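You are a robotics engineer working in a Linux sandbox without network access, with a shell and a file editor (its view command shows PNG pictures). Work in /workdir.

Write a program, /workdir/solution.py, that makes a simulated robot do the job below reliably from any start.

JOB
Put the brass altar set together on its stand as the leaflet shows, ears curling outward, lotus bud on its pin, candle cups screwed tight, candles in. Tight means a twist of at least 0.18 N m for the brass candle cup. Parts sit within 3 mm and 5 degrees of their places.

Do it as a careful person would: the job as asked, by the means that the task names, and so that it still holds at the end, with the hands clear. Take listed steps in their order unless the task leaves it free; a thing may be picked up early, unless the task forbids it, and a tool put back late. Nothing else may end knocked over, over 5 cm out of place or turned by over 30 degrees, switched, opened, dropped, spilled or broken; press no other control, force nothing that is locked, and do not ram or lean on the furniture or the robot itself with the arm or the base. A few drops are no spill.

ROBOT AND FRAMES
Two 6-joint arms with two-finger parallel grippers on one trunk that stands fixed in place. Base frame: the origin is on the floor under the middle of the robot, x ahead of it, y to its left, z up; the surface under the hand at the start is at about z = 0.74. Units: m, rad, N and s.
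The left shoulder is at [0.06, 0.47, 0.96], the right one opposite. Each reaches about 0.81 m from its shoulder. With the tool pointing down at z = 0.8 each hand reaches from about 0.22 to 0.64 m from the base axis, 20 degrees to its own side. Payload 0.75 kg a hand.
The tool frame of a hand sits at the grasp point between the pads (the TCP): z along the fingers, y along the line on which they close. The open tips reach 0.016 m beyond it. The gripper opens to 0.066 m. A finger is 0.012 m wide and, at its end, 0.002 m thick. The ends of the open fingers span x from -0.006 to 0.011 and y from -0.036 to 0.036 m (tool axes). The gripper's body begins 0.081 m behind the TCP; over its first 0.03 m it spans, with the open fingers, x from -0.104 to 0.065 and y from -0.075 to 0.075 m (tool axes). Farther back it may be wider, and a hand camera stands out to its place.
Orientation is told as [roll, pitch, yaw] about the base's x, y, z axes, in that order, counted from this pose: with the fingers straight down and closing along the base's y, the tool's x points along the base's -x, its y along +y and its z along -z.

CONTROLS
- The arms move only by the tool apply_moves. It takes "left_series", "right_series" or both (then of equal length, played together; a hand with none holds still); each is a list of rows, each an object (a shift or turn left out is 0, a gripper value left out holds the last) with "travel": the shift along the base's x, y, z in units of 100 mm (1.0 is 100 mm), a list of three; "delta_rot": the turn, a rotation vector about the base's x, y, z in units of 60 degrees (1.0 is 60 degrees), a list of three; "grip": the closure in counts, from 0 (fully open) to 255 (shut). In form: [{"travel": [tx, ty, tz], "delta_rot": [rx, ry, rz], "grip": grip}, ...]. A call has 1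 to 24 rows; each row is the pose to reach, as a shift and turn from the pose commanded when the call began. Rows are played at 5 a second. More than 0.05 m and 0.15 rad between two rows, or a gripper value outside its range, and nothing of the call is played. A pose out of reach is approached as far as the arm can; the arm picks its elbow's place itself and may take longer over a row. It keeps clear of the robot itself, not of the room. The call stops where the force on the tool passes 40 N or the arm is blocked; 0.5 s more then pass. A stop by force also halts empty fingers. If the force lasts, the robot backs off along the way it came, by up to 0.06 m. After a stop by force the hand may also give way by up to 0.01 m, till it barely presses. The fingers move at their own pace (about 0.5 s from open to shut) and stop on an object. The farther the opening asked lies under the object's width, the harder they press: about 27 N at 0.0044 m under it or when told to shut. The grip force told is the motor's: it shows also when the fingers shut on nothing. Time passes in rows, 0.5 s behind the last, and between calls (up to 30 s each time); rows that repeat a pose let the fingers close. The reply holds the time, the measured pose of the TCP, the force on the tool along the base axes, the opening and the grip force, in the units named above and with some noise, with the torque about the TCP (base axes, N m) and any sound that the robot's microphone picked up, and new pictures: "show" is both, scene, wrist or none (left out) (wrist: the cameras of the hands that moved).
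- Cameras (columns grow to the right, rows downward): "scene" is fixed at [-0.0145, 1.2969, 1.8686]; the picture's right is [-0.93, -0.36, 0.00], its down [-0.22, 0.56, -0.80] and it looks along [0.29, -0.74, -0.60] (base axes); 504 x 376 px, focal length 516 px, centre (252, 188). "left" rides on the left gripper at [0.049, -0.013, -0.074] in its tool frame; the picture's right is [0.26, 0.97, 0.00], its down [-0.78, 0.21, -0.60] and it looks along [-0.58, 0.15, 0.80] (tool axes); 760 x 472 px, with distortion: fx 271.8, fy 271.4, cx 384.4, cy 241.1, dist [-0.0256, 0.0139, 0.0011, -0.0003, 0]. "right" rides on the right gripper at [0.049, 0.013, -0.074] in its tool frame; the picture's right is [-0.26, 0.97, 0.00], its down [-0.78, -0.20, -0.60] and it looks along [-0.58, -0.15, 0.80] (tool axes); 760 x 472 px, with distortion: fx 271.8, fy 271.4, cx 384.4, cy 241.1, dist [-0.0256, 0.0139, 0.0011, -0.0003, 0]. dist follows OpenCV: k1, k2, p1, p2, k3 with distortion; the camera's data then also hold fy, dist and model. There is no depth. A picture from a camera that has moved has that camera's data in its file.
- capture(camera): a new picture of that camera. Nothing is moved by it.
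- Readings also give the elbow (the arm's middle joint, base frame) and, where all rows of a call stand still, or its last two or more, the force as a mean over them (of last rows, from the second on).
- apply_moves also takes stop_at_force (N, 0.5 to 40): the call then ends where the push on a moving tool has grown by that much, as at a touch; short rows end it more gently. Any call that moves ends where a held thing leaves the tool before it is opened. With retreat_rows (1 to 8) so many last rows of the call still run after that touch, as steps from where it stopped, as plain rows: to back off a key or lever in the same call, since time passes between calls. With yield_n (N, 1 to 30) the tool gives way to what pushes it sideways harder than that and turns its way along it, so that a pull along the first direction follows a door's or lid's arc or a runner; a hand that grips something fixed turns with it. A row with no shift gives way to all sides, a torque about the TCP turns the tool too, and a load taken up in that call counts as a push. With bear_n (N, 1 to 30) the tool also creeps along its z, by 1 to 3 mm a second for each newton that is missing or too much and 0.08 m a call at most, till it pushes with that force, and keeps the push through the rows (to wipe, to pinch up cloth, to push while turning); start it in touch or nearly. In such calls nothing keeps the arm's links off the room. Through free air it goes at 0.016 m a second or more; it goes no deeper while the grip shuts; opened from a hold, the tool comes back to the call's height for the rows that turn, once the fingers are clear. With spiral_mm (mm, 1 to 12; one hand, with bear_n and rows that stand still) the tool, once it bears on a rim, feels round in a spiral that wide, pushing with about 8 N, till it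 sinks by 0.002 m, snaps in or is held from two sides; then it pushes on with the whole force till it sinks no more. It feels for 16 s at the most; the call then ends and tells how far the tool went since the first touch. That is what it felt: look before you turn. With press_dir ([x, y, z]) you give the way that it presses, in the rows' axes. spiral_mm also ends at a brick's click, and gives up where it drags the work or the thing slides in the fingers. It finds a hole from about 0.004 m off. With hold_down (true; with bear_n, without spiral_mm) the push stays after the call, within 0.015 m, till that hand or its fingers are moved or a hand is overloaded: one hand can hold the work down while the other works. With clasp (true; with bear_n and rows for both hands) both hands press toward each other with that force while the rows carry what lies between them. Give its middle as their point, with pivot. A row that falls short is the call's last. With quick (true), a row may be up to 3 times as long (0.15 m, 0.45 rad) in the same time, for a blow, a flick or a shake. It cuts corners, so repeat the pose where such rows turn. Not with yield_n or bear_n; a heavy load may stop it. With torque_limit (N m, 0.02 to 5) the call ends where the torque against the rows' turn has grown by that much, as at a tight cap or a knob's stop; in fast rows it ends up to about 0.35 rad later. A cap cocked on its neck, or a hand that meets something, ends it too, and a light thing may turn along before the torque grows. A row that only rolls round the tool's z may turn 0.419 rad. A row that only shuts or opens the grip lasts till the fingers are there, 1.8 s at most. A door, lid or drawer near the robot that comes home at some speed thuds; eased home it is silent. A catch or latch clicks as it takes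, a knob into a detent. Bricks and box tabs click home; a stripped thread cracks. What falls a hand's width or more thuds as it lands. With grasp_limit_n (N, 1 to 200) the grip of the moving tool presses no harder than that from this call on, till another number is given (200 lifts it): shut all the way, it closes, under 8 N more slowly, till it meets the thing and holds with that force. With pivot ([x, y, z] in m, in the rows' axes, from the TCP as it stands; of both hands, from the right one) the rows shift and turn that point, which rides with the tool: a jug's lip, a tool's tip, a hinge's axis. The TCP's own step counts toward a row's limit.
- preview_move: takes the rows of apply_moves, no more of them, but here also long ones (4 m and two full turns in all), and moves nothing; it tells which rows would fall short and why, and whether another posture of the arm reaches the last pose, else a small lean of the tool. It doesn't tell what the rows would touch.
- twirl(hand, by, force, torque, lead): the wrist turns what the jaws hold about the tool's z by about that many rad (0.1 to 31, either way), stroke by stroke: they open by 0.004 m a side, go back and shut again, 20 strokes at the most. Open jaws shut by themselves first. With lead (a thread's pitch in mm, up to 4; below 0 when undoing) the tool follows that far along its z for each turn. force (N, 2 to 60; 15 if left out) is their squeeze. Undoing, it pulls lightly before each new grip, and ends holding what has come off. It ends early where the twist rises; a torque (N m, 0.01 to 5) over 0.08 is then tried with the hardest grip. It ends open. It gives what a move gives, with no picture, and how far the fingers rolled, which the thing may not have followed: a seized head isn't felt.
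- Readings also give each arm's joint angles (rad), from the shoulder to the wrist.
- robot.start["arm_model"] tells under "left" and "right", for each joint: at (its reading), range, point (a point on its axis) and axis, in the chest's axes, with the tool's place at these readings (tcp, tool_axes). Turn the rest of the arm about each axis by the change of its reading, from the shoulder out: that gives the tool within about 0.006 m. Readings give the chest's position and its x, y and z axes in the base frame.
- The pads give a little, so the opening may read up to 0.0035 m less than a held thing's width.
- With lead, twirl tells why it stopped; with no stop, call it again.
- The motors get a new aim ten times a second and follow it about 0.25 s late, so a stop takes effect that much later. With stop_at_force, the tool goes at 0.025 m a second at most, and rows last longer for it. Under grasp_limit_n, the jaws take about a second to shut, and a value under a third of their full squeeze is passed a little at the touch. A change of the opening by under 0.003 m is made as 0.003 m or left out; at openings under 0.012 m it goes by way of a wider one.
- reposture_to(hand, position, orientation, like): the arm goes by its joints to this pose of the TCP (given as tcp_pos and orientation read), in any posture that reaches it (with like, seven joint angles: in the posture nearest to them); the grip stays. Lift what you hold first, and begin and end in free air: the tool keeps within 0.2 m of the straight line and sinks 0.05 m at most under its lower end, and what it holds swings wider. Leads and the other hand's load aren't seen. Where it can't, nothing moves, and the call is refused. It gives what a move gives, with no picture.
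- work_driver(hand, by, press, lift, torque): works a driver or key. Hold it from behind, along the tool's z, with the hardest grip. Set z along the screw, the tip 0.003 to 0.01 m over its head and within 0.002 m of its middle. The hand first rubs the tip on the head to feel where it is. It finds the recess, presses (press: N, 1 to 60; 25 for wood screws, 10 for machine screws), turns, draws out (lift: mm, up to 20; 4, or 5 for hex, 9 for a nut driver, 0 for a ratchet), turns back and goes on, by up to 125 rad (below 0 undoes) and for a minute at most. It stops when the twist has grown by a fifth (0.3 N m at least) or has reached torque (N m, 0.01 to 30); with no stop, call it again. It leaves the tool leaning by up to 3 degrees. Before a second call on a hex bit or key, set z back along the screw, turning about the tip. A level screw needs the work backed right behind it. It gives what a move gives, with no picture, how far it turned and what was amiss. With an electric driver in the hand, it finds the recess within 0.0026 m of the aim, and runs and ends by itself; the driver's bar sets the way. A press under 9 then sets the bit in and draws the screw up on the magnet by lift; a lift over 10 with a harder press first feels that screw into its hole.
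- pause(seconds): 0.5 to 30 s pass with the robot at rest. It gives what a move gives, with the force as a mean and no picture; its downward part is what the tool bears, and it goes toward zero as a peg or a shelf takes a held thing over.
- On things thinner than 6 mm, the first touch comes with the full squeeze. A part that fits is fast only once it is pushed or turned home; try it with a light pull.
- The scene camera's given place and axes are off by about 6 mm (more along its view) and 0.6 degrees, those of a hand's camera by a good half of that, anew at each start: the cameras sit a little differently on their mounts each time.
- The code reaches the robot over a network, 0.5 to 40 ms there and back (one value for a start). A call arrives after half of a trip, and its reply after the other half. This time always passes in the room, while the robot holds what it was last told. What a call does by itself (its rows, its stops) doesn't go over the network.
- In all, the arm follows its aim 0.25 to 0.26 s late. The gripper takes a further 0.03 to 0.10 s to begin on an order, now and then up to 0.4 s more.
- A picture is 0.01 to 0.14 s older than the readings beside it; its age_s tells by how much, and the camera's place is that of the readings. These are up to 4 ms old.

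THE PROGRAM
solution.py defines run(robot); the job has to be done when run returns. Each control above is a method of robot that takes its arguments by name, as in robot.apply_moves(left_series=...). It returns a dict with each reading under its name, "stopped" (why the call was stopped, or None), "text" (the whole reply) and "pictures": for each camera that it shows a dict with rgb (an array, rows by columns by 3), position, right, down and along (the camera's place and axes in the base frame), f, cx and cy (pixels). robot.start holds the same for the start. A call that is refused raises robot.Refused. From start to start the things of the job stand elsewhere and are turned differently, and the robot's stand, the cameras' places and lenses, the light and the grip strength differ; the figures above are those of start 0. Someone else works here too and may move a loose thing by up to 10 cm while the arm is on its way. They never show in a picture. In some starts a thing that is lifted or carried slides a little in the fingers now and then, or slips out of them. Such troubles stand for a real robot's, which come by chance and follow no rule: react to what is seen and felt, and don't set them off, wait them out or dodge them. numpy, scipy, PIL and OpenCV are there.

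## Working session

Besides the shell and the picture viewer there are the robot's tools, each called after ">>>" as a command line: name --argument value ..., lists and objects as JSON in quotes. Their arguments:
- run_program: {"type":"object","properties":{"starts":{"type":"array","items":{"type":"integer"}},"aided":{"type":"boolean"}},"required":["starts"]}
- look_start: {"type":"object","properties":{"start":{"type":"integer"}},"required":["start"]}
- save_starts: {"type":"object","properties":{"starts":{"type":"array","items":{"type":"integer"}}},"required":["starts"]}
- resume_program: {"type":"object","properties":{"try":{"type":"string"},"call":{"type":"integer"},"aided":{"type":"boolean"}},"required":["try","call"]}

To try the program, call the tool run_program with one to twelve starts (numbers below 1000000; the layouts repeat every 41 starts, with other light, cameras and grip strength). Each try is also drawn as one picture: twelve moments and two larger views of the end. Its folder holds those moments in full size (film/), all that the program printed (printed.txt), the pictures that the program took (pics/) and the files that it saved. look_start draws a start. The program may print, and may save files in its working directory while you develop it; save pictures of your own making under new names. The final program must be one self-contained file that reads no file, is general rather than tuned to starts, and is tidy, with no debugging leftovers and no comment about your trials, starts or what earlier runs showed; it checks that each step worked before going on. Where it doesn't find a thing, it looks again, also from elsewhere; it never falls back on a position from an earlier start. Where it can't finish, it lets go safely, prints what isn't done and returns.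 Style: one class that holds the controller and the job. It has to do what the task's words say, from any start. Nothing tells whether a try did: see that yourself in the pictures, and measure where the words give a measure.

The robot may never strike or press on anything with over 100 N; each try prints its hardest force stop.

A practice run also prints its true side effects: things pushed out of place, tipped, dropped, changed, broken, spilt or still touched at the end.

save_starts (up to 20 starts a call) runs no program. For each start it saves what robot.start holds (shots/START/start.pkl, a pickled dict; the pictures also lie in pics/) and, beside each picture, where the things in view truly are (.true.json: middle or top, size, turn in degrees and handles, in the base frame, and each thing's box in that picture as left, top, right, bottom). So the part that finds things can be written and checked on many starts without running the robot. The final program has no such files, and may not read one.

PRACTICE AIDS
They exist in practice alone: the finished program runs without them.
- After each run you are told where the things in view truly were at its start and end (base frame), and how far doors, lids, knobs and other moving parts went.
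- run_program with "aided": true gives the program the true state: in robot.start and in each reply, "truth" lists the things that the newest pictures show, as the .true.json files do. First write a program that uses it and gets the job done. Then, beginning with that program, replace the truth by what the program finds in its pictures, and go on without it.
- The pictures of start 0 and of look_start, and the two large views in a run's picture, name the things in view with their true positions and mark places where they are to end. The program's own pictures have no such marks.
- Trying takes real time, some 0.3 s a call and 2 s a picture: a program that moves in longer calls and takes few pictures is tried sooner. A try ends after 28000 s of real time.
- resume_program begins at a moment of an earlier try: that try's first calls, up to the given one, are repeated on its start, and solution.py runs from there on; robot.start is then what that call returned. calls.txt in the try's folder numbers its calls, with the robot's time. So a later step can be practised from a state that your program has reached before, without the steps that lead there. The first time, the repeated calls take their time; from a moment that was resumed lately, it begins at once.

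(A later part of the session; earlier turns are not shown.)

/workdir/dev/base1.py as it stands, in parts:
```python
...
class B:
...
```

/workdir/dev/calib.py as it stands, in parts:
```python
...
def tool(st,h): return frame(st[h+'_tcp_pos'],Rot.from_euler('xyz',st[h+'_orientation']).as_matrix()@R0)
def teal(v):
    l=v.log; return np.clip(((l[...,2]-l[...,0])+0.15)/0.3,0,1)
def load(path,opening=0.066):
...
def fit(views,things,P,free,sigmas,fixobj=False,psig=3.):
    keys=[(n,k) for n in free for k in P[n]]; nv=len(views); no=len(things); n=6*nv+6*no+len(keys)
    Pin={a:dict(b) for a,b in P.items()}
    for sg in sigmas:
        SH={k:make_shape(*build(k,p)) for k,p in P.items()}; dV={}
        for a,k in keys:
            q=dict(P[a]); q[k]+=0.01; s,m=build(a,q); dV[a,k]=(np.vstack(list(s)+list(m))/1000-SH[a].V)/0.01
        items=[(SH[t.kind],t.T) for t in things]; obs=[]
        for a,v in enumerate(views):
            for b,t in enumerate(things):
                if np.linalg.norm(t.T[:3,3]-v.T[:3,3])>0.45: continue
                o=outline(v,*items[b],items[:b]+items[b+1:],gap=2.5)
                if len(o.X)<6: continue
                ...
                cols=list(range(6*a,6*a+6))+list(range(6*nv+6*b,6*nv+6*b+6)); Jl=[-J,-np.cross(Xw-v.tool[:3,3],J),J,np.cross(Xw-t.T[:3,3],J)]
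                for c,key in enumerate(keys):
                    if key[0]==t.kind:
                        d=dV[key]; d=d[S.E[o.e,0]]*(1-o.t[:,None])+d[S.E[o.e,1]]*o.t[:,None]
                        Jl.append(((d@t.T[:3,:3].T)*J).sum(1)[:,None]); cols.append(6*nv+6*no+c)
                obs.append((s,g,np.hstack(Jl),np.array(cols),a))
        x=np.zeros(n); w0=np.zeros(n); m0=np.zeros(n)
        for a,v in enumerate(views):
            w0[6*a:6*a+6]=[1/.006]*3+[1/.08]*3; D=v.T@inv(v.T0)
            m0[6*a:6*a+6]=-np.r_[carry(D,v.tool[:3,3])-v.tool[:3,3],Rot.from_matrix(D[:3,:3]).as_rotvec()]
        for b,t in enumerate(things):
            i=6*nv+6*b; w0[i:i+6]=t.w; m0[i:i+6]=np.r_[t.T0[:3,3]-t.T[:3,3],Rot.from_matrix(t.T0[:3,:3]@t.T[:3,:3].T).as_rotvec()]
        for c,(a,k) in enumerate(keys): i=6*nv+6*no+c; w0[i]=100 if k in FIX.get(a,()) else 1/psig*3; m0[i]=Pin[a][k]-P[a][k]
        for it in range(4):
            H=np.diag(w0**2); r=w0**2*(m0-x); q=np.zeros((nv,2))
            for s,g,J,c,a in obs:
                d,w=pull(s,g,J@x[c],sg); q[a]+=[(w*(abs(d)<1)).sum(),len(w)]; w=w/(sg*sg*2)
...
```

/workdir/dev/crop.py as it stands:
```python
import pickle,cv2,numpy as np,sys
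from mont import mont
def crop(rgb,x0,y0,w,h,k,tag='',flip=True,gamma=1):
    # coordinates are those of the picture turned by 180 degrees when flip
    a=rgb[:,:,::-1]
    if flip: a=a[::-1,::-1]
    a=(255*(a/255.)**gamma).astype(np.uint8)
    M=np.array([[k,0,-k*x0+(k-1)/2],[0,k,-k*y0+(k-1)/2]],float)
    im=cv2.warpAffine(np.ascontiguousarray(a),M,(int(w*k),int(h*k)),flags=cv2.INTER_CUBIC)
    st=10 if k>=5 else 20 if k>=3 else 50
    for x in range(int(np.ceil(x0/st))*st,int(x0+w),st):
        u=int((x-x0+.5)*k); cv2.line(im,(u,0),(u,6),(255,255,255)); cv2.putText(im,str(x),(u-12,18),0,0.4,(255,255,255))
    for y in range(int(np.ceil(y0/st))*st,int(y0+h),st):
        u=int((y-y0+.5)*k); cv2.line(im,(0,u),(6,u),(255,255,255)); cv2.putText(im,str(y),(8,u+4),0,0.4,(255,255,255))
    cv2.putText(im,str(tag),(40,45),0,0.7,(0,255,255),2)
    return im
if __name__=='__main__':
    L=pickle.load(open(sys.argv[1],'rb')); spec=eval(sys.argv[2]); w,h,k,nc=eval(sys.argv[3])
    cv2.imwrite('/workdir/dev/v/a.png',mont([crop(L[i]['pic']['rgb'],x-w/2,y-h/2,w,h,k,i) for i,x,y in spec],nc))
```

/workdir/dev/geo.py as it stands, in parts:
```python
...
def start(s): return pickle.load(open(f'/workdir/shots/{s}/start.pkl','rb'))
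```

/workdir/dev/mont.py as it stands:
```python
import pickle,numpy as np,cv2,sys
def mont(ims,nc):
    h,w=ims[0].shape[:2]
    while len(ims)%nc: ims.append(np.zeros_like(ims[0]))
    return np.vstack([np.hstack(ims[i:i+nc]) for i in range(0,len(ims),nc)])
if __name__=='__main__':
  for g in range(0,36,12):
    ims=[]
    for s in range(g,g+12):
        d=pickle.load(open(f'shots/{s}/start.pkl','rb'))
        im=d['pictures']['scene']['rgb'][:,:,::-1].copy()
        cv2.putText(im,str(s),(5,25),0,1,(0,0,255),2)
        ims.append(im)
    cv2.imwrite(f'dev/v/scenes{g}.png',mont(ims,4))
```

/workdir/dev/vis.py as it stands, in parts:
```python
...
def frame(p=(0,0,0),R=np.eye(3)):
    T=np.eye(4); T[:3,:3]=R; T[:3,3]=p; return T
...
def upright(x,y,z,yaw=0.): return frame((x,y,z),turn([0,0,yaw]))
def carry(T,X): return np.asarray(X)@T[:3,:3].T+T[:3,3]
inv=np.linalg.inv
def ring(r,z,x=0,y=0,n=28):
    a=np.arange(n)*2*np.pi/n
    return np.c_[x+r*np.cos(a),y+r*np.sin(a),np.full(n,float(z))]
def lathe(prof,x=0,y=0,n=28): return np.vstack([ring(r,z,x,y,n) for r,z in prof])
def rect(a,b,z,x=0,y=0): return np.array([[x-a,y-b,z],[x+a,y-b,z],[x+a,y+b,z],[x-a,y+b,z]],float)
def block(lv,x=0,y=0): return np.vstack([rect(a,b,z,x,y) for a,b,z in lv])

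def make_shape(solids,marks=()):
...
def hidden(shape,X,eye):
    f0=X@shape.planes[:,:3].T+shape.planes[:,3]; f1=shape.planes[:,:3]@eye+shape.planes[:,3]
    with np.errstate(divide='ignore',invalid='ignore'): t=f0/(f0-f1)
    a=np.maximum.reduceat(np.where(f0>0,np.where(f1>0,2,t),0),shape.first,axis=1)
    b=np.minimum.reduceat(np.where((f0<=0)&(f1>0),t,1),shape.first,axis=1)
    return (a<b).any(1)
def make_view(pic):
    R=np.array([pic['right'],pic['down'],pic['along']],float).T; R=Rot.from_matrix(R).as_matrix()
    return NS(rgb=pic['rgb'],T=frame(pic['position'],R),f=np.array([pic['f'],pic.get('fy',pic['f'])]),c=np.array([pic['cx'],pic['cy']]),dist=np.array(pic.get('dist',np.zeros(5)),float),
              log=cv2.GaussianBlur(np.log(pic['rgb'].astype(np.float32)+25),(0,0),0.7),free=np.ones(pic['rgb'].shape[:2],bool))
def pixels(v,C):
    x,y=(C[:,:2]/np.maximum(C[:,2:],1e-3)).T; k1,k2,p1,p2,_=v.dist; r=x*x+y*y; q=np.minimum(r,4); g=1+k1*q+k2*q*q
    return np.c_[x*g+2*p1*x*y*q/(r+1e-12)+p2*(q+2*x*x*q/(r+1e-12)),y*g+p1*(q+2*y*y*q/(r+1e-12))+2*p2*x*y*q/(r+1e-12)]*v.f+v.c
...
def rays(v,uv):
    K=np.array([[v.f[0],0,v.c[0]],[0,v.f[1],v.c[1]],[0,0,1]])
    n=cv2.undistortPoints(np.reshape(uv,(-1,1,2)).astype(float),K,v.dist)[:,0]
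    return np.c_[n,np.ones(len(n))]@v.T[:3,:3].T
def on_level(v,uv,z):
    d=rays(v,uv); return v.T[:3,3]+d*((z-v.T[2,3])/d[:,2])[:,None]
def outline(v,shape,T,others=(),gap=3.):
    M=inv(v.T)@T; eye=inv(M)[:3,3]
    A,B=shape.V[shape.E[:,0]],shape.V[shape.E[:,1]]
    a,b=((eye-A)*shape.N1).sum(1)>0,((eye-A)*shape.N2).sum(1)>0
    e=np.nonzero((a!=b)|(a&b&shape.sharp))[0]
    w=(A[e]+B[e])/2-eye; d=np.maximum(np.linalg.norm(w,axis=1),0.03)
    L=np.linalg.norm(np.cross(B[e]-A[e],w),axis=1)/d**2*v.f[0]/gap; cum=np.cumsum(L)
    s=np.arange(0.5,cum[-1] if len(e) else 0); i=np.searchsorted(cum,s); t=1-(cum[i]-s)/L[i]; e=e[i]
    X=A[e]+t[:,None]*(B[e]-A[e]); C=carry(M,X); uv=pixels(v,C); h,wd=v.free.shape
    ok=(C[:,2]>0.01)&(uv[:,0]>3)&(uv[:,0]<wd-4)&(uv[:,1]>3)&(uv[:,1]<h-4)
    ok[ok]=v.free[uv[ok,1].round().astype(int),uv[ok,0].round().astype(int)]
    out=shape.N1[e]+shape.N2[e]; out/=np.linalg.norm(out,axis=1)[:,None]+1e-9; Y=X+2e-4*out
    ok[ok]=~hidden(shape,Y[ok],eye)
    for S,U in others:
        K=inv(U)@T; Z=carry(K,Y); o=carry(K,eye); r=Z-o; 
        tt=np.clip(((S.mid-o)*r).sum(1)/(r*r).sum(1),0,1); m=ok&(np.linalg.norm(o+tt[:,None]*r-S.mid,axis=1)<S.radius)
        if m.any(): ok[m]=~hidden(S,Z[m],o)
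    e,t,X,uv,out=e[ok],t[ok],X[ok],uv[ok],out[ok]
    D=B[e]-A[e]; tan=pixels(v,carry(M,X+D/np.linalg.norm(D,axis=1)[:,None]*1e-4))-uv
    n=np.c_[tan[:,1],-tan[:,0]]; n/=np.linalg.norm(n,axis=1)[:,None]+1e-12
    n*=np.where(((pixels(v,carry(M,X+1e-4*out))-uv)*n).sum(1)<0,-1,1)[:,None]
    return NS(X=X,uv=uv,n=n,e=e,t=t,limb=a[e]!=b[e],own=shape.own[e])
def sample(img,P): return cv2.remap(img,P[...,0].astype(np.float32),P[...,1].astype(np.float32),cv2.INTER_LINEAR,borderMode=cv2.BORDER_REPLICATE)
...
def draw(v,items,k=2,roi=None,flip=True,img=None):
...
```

View /workdir/dev/v/a.png

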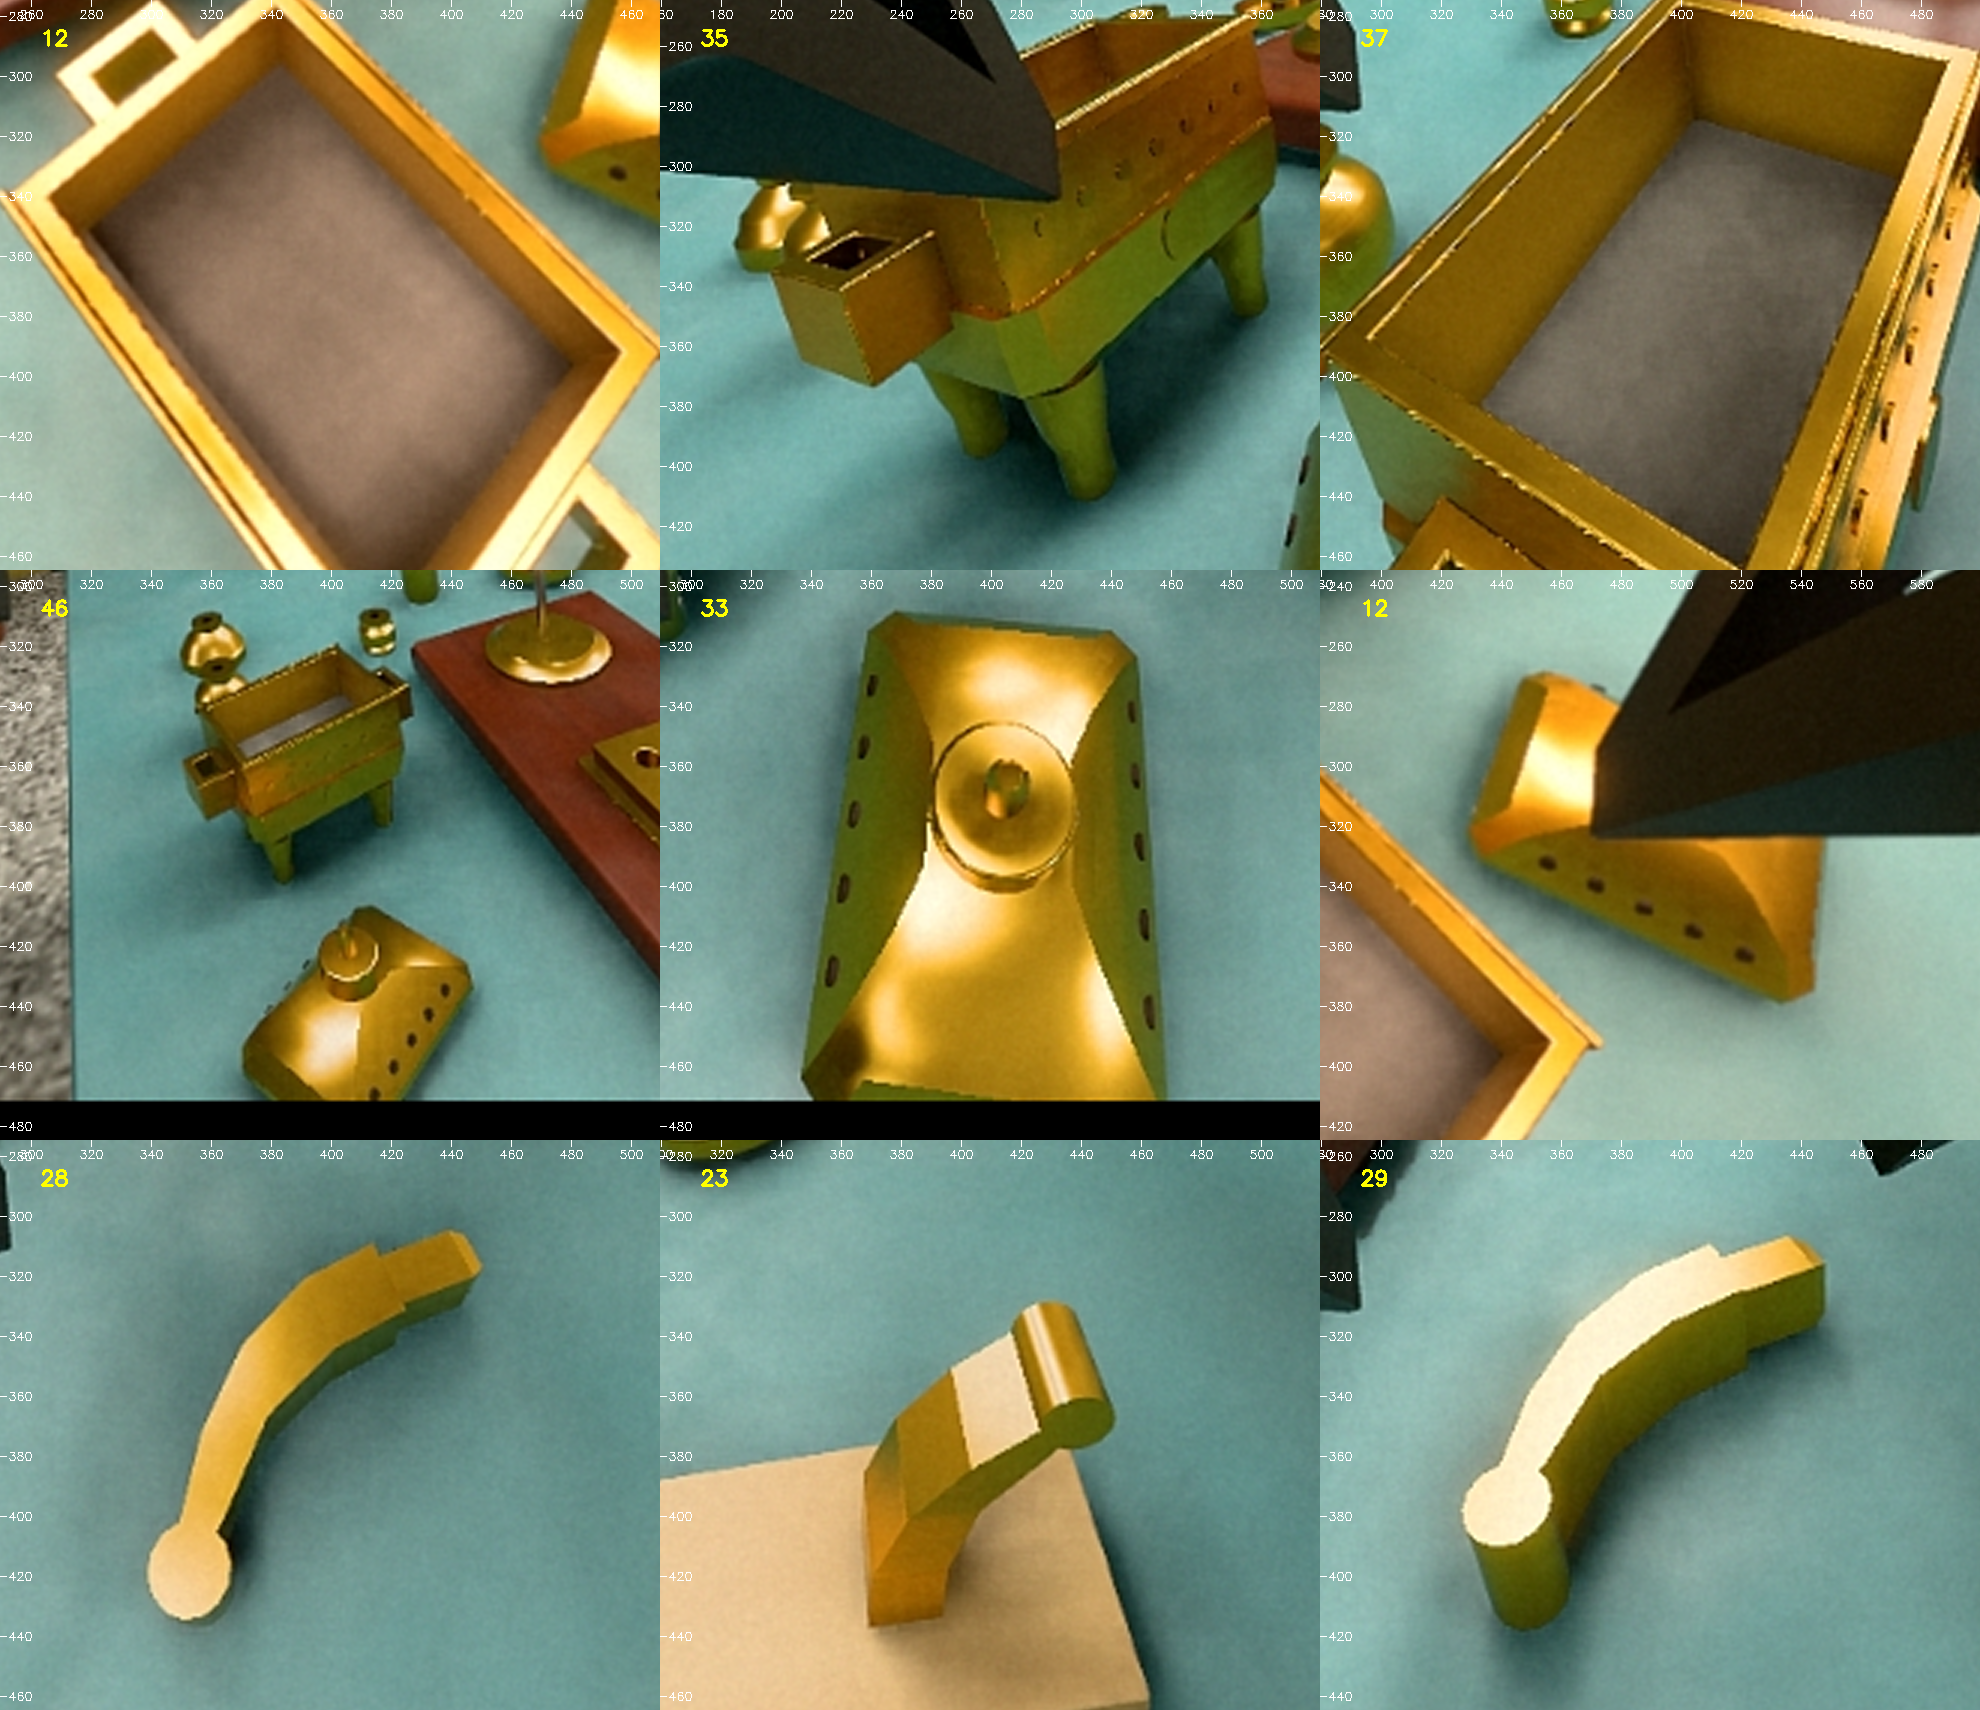

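```bash
cd /workdir/dev; cat > t4.py <<'E'
from calib import *
views,things,P=pickle.load(open('cal0.pkl','rb')); V={v.i:v for v in views}
def bp(i,cx,cy,ox,oy,pts,z):
    p=(np.array(pts,float)-[ox,oy])/3+[cx-110,cy-95]-0.33
    return on_level(V[i],[759,471]-p,z)
X=bp(28,400,370,0,1140,[(374,1243),(305,1277),(241,1348),(203,1431),(181,1525),(405,1308),(330,1345),(266,1417),(238,1481),(219,1528),(190,1571),(190,1619),(148,1571),(379,1255),(447,1232),(470,1280),(402,1300),(463,1233),(480,1268)],.756)
o=(X[0]+X[5])/2; z=(X[13]+X[16]-X[14]-X[15]); z/=np.linalg.norm(z); x=np.cross([0,0,1],z)
print(o,np.degrees(np.arctan2(x[1],x[0])),(np.c_[(X-o)@x,(X-o)@z]*1000).round(1).tolist())
T=upright(.374,.052,.74,np.radians(-167))
print((carry(inv(T),bp(12,360,370,0,0,[(50,198),(620,350),(0,190),(660,350)],.814))*1000).round(1))
for z in(.80,.805): print((carry(inv(T),bp(12,360,370,0,0,[(57,75),(100,125),(90,76),(152,22),(178,55),(118,110)],z))*1000).round(1).tolist())
print((carry(inv(T),bp(35,270,340,660,0,[(1090,488),(985,450),(1248,310)],.74))*1000).round(1))
T=upright(.359,-.05,.74,np.radians(-147))
print((carry(inv(T),bp(33,400,390,660,570,[(868,632),(1138,657),(802,1078),(895,612),(1118,632)],.748))*1000).round(1))
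print((carry(inv(T),bp(33,400,390,660,570,[(1003,722),(1003,880),(933,800),(1075,800)],.779))*1000).round(1))
E
python3 t4.py
```

```text
[ 0.51549574 -0.30445334  0.756     ] -156.9434537610195 [[-5.4, 0.2], [-3.5, 12.1], [3.7, 24.2], [12.6, 32.1], [22.3, 37.5], [5.4, -0.2], [7.1, 12.0], [13.4, 23.6], [19.7, 29.3], [24.0, 33.0], [27.3, 37.6], [31.9, 38.7], [25.8, 42.5], [-3.3, 0.2], [-3.6, -11.2], [4.4, -11.1], [4.1, -0.3], [-2.7, -13.5], [3.2, -13.4]]
[[-34.5 -25.6  74. ]
 [ 34.9  16.9  74. ]
 [-40.3 -30.   74. ]
 [ 38.8  20.7  74. ]]
[[-56.7, -14.2, 60.0], [-44.4, -13.9, 60.0], [-52.7, -10.2, 60.0], [-53.6, 3.5, 60.0], [-45.3, 3.0, 60.0], [-44.4, -10.3, 60.0]]
[[-54.2, -14.4, 65.0], [-42.2, -14.1, 65.0], [-50.3, -10.6, 65.0], [-51.2, 2.7, 65.0], [-43.2, 2.2, 65.0], [-42.3, -10.6, 65.0]]
[[ 29.6  15.7   0. ]
 [ 30.3 -15.2   0. ]
 [-26.1  15.7   0. ]]
[[-35.2 -28.1   8. ]
 [-35.2  26.8   8. ]
 [ 35.7 -28.3   8. ]
 [-40.1 -23.1   8. ]
 [-40.1  23.1   8. ]]
[[ -9.9  -1.7  39. ]
 [ 11.4  -1.   39. ]
 [  2.2 -11.5  39. ]
 [  0.2   9.1  39. ]]
```

```bash
cd /workdir/dev; cat > t5.py <<'E'
from calib import *
from crop import crop
M={'left':[],'right':[]}
for s in range(40):
    d=pickle.load(open(f'../shots/{s}/start.pkl','rb'))
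    for h in M:
        v=make_view(d['pictures'][h]); X=inv(tool(d,h))@v.T
        M[h].append(np.r_[X[:3,3]*1000,X[:3,2],v.f,v.c,v.dist[:2]])
np.set_printoptions(suppress=True,linewidth=150)
for h in M: print(np.mean(M[h],0).round(3),'\n',np.std(M[h],0).round(3))
L=pickle.load(open('../runs/005_start0/log.pkl','rb'))
a=crop(L[20]['pic']['rgb'],0,0,760,360,2,20,gamma=.5); b=crop(L[51]['pic']['rgb'],0,0,760,360,2,51,gamma=.5)
c=crop(L[46]['pic']['rgb'],240,30,180,190,3.79,46,gamma=.5); e=crop(L[47]['pic']['rgb'],240,40,180,190,3.79,47,gamma=.5)
cv2.imwrite('v/a.png',np.vstack([np.hstack([a,c]),np.hstack([b,e])]))
E
python3 t5.py
```

```text
[ 47.606 -12.324 -74.305  -0.577   0.153   0.803 271.8   271.4   384.4   241.1    -0.026   0.014] 
 [0.35  0.204 0.413 0.001 0.001 0.001 0.    0.    0.    0.    0.    0.   ]
[ 47.068  12.606 -74.012  -0.577  -0.152   0.803 271.8   271.4   384.4   241.1    -0.026   0.014] 
 [0.228 0.154 0.204 0.001 0.001 0.001 0.    0.    0.    0.    0.    0.   ]
```

View /workdir/dev/v/a.png

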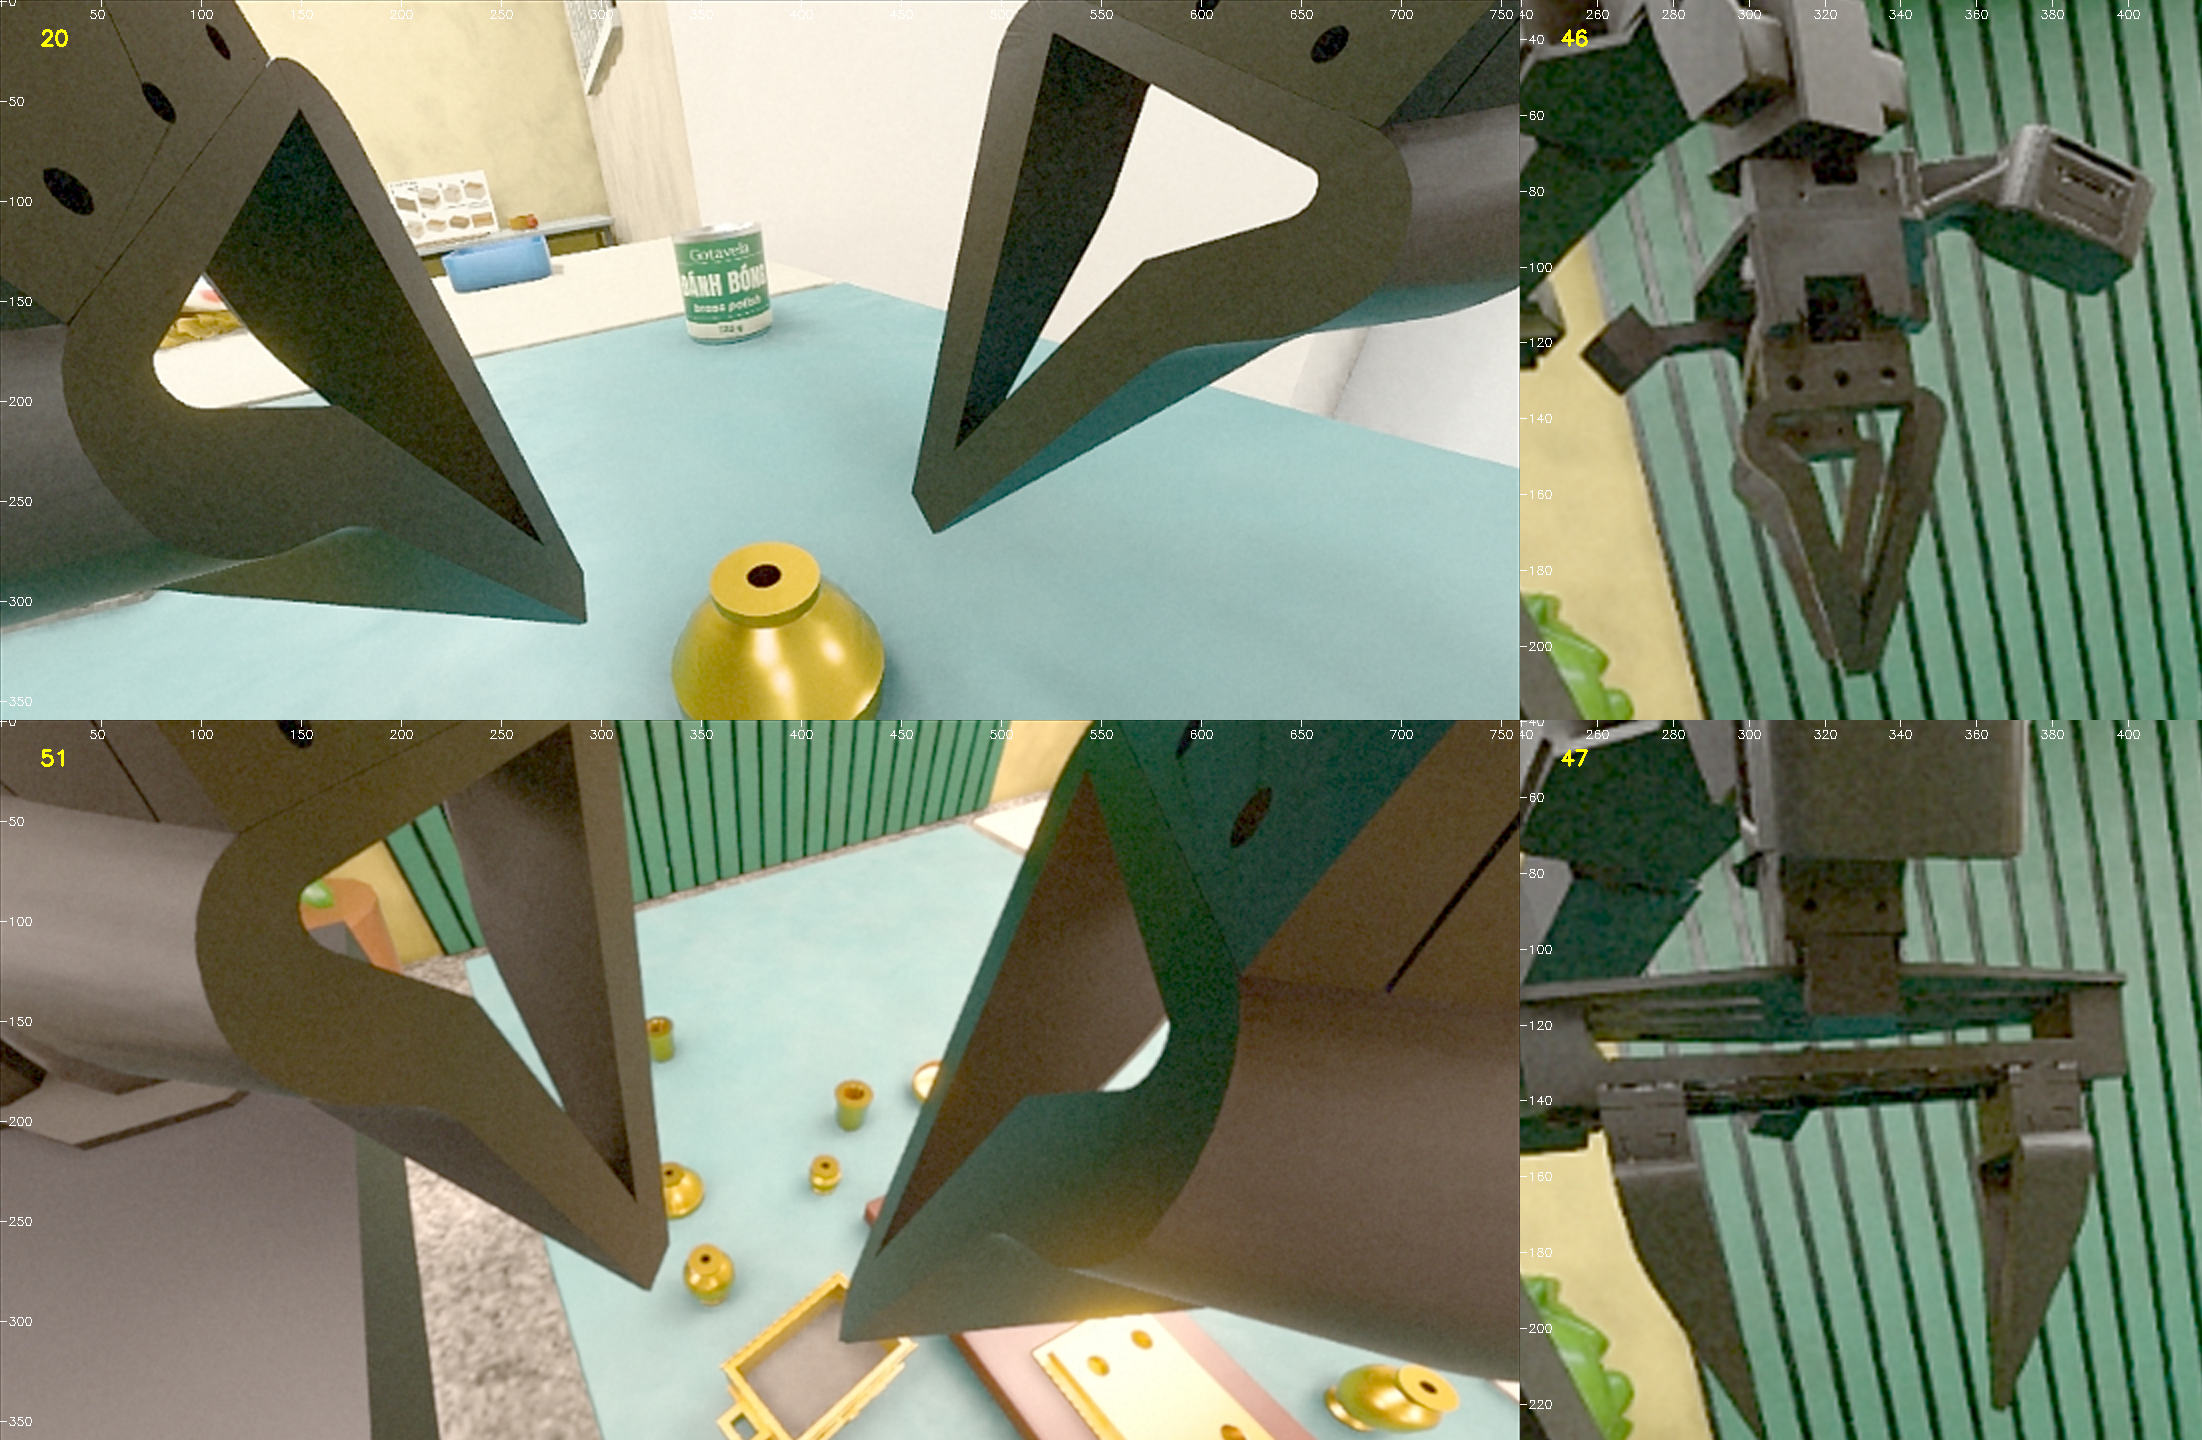

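```bash
cd /workdir/dev; cat > t6.py <<'E'
from calib import *
np.set_printoptions(suppress=True,linewidth=150)
L=pickle.load(open('../runs/005_start0/log.pkl','rb'))
v=make_view(L[20]['pic']); v.T=inv(tool(L[20]['last'],'right'))@v.T@frame([.0007,-.0033,.0016])
pr=dict(tipfar=((583,572),(913,492)),tipnear=((586,623),(934,533)),apex=((542,543),(956,447)),wfar=((300,108),(1053,33)),knee=((355,527),(1190,348)),seam=((68,322),(1380,127)),fknee=((275,355),(1110,200)),hole=((68,190),(1330,44)),round=((63,370),(1412,200)),wround=((153,360),(1318,182)))
def line(p,m):
    d=rays(v,[759,471]-np.array(p)/2+.25)[0]; o=v.T[:3,3].copy()
    if m: d=d*[1,-1,1]; o=o*[1,-1,1]
    return o,d/np.linalg.norm(d)
for k,(a,b) in pr.items():
    ls=[line(a,0),line(b,1)]; A=sum(np.eye(3)-np.outer(d,d) for o,d in ls); X=np.linalg.solve(A,sum((np.eye(3)-np.outer(d,d))@o for o,d in ls))
    print(k,(X*1000).round(1),[round(np.linalg.norm(np.cross(X-o,d))*1000,2) for o,d in ls])
E
python3 t6.py
```

```text
tipfar [ 0.4 32.1 18.7] [np.float64(0.26), np.float64(0.26)]
tipnear [ 9.4 32.7 20. ] [np.float64(0.33), np.float64(0.33)]
apex [ 3.3 34.2  1.5] [np.float64(0.27), np.float64(0.27)]
wfar [-17.2  40.2 -50.1] [np.float64(0.02), np.float64(0.02)]
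knee [ 21.2  37.6 -35.3] [np.float64(0.2), np.float64(0.2)]
seam [ 19.2  41.  -53.5] [np.float64(0.11), np.float64(0.11)]
fknee [ -7.9  52.3 -31.9] [np.float64(1.3), np.float64(1.3)]
hole [ 11.9  41.2 -56.5] [np.float64(0.07), np.float64(0.07)]
round [ 24.9  38.3 -53.1] [np.float64(1.33), np.float64(1.33)]
wround [ 18.5  40.3 -49.9] [np.float64(0.23), np.float64(0.23)]
```

```bash
cd /workdir/dev; cat >> models.py <<'E'
PF=dict(s=0.11,y0=0,zt=17,xa=0,xb=9,tt=1.5,xp=3,zp=1,xw=-17,zw=-50,xf=-22.5,xk=21,zk=-35,xwk=14,zwk=-35,tk=17,tf=17,zfk=-32,tb=20,xr=25.5,zr=-47,xr2=24.5,zr2=-42,xr3=24,zr3=-52,zs=-53.5,xs=19.5,xs2=-20)
def finger_solids(p):
    p=NS(**p)
    def pt(x,z,t=0): return [x,p.y0+p.s*(p.zt-z)+t,z]
    def lerp(z,z0,x0,z1,x1): return x0+(x1-x0)*(z-z0)/(z1-z0)
    def slab(pts): return np.array([pt(x,z) for x,z,t in pts]+[pt(x,z,t) for x,z,t in pts])
    far=slab([(p.xa,p.zt,p.tt),(p.xp,p.zp,lerp(p.zp,p.zt,p.tt,p.zfk,p.tf)),(lerp(p.zfk,p.zp,p.xp,p.zw,p.xw),p.zfk,p.tf),(p.xw,p.zw,p.tb),(p.xf,p.zw,p.tb)])
    near=slab([(p.xa,p.zt,p.tt),(p.xb,p.zt,p.tt),(p.xk,p.zk,p.tk),(p.xwk,p.zwk,p.tk)])
    heel=slab([(p.xk,p.zk,p.tk),(p.xwk,p.zwk,p.tk),(p.xr2,p.zr2,p.tb),(p.xr,p.zr,p.tb),(p.xr3,p.zr3,p.tb),(p.xs,p.zs,p.tb)])
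    root=slab([(p.xf,p.zw,p.tb),(p.xs,p.zw,p.tb),(p.xs,-81,p.tb),(p.xs2,-81,p.tb)])
    return [far,near,heel,root]
PN=dict(
 pot=dict(h=74,a=40,b=26,ia=35,ib=21,wa=39,wb=25,zr=71,z1=44,z0=26,la=38,lb=26,ba=35,bb=22,sa=57,sb=10,sz0=44,sz=62,hx0=44,hx1=53,hy=7.5,lx=28,ly=16,lr0=4,lr1=7),
 lid=dict(h=50,a=40,b=27,c=4,z0=5,z1=8,a2=30,b2=19,z2=20,a3=14,b3=11,z3=28,kr=10.5,kz=39,pr=3,pz=47,ua=34,ub=20),
 ear=dict(w=8,tw=6.8,tx=3.8,tl=11.5,tl2=14,tc=1,s0=5.3,ox1=-3.5,oz1=12,ix1=7,iz1=12,ox2=3.5,oz2=24,ix2=13,iz2=23,ox3=12.5,oz3=32,ix3=19.5,iz3=29,ox4=22.5,oz4=38,ix4=24.5,iz4=33.5,kx=26.5,kz=39.5,kr=4.8))
def octo(a,b,c,z): return np.array([[i*x,j*y,z] for x,y in((a,b-c),(a-c,b)) for i in(-1,1) for j in(-1,1)],float)
def prism(pts,w): return np.array([[x,y,z] for x,z in pts for y in(-w,w)],float)
_b=build
def build(name,q):
    p=NS(**q)
    if name=='fingers':
        S=finger_solids(q); return [(s+[0,33,0])*[1,m,1] for m in(1,-1) for s in S],[]
    if name=='stand':
        S=[np.vstack([octo(p.a-d,p.b-d,1.5,z) for d,z in((0.9,p.z0),(0,p.z0+2),(0,p.z1-3),(0.4,p.z1-1.5),(1.5,p.z1-.4),(3,p.z1))]),block([(p.pa,p.pb,p.z1),(p.pa,p.pb,p.pz)]),block([(p.qa,p.qb,p.pz),(p.qa,p.qb,p.qz)])]
        for x in(-p.rod,p.rod): S+=[lathe([(p.fr,p.z1),(p.fr,p.fz0),(p.fr2,p.fz)],x,n=40),lathe([(p.rr,p.fz),(p.rr,p.top)],x,n=16)]
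        return S,[ring(p.hr,p.qz,i*p.ha,j*p.hb,16) for i in(-1,1) for j in(-1,1)]
    if name=='pot':
        S=[block([(p.a,p.b,p.zr),(p.a,p.b,p.h)]),block([(p.wa,p.wb,p.z1),(p.wa,p.wb,p.zr)]),np.vstack([octo(p.ba,p.bb,4,p.z0),octo(p.la,p.lb,4,p.z0+10),octo(p.la,p.lb,4,p.z1)])]
        S+=[block([((p.sa-38)/2,p.sb,p.sz0),((p.sa-38)/2,p.sb,p.sz)],i*(p.sa+38)/2) for i in(-1,1)]
        S+=[lathe([(p.lr0,0),(p.lr1,p.z0)],i*p.lx,j*p.ly,12) for i in(-1,1) for j in(-1,1)]
        return S,[rect(p.ia,p.ib,p.h)]+[rect((p.hx1-p.hx0)/2,p.hy,p.sz,i*(p.hx0+p.hx1)/2) for i in(-1,1)]
    if name=='lid':
        return [block([(p.ua,p.ub,0),(p.ua,p.ub,p.z0)]),np.vstack([octo(p.a,p.b,p.c,p.z0),octo(p.a,p.b,p.c,p.z1),octo(p.a2,p.b2,2,p.z2),octo(p.a3,p.b3,2,p.z3)]),lathe([(p.kr,p.z3-2),(p.kr,p.kz)]),lathe([(p.pr,p.kz),(p.pr,p.pz),(p.pr/2,p.h)],n=12)],[]
    if name=='ear':
        o=[(-p.s0,0),(p.ox1,p.oz1),(p.ox2,p.oz2),(p.ox3,p.oz3),(p.ox4,p.oz4)]; i=[(p.s0,0),(p.ix1,p.iz1),(p.ix2,p.iz2),(p.ix3,p.iz3),(p.ix4,p.iz4)]
        S=[block([(p.tx-p.tc,p.tw-p.tc,-p.tl2),(p.tx,p.tw,-p.tl),(p.tx,p.tw,0)])]+[prism(o[k:k+2]+i[k:k+2],p.w) for k in range(4)]
        return S+[prism(ring(p.kr,0,p.kx,p.kz,16)[:,:2],p.w)],[]
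    return _b(name,q)
E
python3 - <<'E'
import re
s=open('vis.py').read()
s=s.replace("    ok[ok]=~hidden(shape,Y[ok],eye)\n","    ok[ok]=~hidden(shape,Y[ok],eye)\n    if getattr(shape,'rim',False):\n        side=np.cross(B[e]-A[e],X-eye); side*=(np.sign((side*out).sum(1))/(np.linalg.norm(side,axis=1)+1e-12))[:,None]\n        ok&=a[e]!=b[e]; ok[ok]=~hidden(shape,(eye+3*(X+3e-4*side-eye))[ok],eye)\n")
open('vis.py','w').write(s)
s=open('calib.py').read()
s=s.replace("SH={k:make_shape(*build(k,p)) for k,p in P.items()}; dV={}","SH=shapes(P); dV={}")
s=s.replace("def teal(v):","def shapes(P):\n    S={k:make_shape(*build(k,p)) for k,p in P.items()}\n    for k in('fingers','ear'):\n        if k in S: S[k].rim=True\n    return S\ndef teal(v):")
s=s.replace("w0[6*a:6*a+6]=[1/.006]*3+[1/.08]*3;","w0[6*a:6*a+6]=getattr(v,'w',[1/.006]*3+[1/.08]*3);")
open('calib.py','w').write(s)
E
cat > t7.py <<'E'
from calib import *
np.set_printoptions(suppress=True,linewidth=150)
views=[]
for s in range(40):
    d=pickle.load(open(f'../shots/{s}/start.pkl','rb'))
    for h in('left','right'):
        v=make_view(d['pictures'][h]); v.T=inv(tool(d,h))@v.T; v.T0=v.T.copy(); v.tool=frame(v.T[:3,3]); v.w=[1/.003]*3+[1/.006]*3; v.i=len(views); v.h=h; views.append(v)
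P=dict(fingers=dict(PF)); S=shapes(P)['fingers']
g=np.arange(-10,10.1,2)/1000
for v in views:
    dark=cv2.GaussianBlur(np.clip((v.log[...,1]-np.log(70+25))/.5,-1,1),(0,0),2)
    o=outline(v,S,np.eye(4),gap=8); best=(-1e9,)
    for d in itertools.product(g,g,g):
        uv=pixels(v,carry(inv(v.T),o.X-d)); sc=(sample(dark,(uv+5*o.n)[None])-sample(dark,(uv-5*o.n)[None])).mean()
        if sc>best[0]: best=(sc,d)
    v.T=frame(v.T[:3,3]+best[1],v.T[:3,:3])
things=[NS(kind='fingers',T=np.eye(4),T0=np.eye(4),w=np.full(6,1e6))]
fit(views,things,P,['fingers'],[6,6,5,4,4,3,3,2,2,2,1.5,1.5,1,1],psig=6)
print({k:round(float(x),3) for k,x in P['fingers'].items()})
E=np.array([np.r_[(inv(v.T0)@v.T)[:3,3]*1000,np.degrees(Rot.from_matrix((inv(v.T0)@v.T)[:3,:3]).as_rotvec())] for v in views])
print(E[:2].round(2),'\n',E[::2].mean(0).round(2),E[1::2].mean(0).round(2),E.std(0).round(2),abs(E).max(0).round(2)); print(np.round([v.q[0]/v.q[1] for v in views],2))
S=shapes(P)['fingers']
cv2.imwrite('v/a.png',mont([draw(views[i],[(S,np.eye(4))],1.3,(0,110,760,362)) for i in(0,1,4,25)],2))
pickle.dump(P,open('fing.pkl','wb'))
E
time python3 t7.py
```

```text
6 0.343; 6 0.422; 5 0.485; 4 0.569; 4 0.564; 3 0.626; 3 0.641; 2 0.655; 2 0.661; 2 0.665; 1.5 0.671; 1.5 0.676; 1 0.675; 1 0.679; 
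{'s': 0.065, 'y0': 0.242, 'zt': 11.909, 'xa': -0.15, 'xb': 9.044, 'tt': -1.734, 'xp': 4.185, 'zp': 0.445, 'xw': -13.359, 'zw': -48.416, 'xf': -21.465, 'xk': 19.186, 'zk': -37.551, 'xwk': 11.308, 'zwk': -44.86, 'tk': 17.46, 'tf': 15.696, 'zfk': -35.935, 'tb': 17.74, 'xr': 27.201, 'zr': -47.495, 'xr2': 20.725, 'zr2': -38.819, 'xr3': 28.142, 'zr3': -54.53, 'zs': -51.651, 'xs': 17.803, 'xs2': -27.38}
[[ 0.8   3.4   5.9   0.28 -0.06 -0.3 ]
 [ 0.5   1.13 -1.84 -0.02  0.01  0.45]] 
 [ 0.11  0.17  0.4   0.05 -0.04 -0.04] [-0.81 -0.76  0.24  0.04  0.03  0.11] [1.91 2.04 3.65 0.23 0.19 0.23] [ 4.9   5.09 10.41  0.74  0.49  0.6 ]
[0.69 0.65 0.64 0.67 0.68 0.69 0.7  0.67 0.67 0.73 0.68 0.71 0.71 0.7  0.67 0.66 0.67 0.68 0.67 0.7  0.63 0.66 0.71 0.63 0.66 0.72 0.65 0.66 0.63
 0.68 0.66 0.67 0.7  0.67 0.67 0.68 0.69 0.66 0.62 0.7  0.72 0.7  0.7  0.71 0.73 0.68 0.69 0.68 0.64 0.66 0.68 0.71 0.67 0.64 0.69 0.72 0.7  0.67
 0.63 0.68 0.67 0.67 0.64 0.67 0.68 0.66 0.69 0.69 0.68 0.65 0.68 0.7  0.72 0.7  0.71 0.7  0.68 0.69 0.66 0.69]
real	0m17.697s
user	0m17.619s
sys	0m0.288s
```

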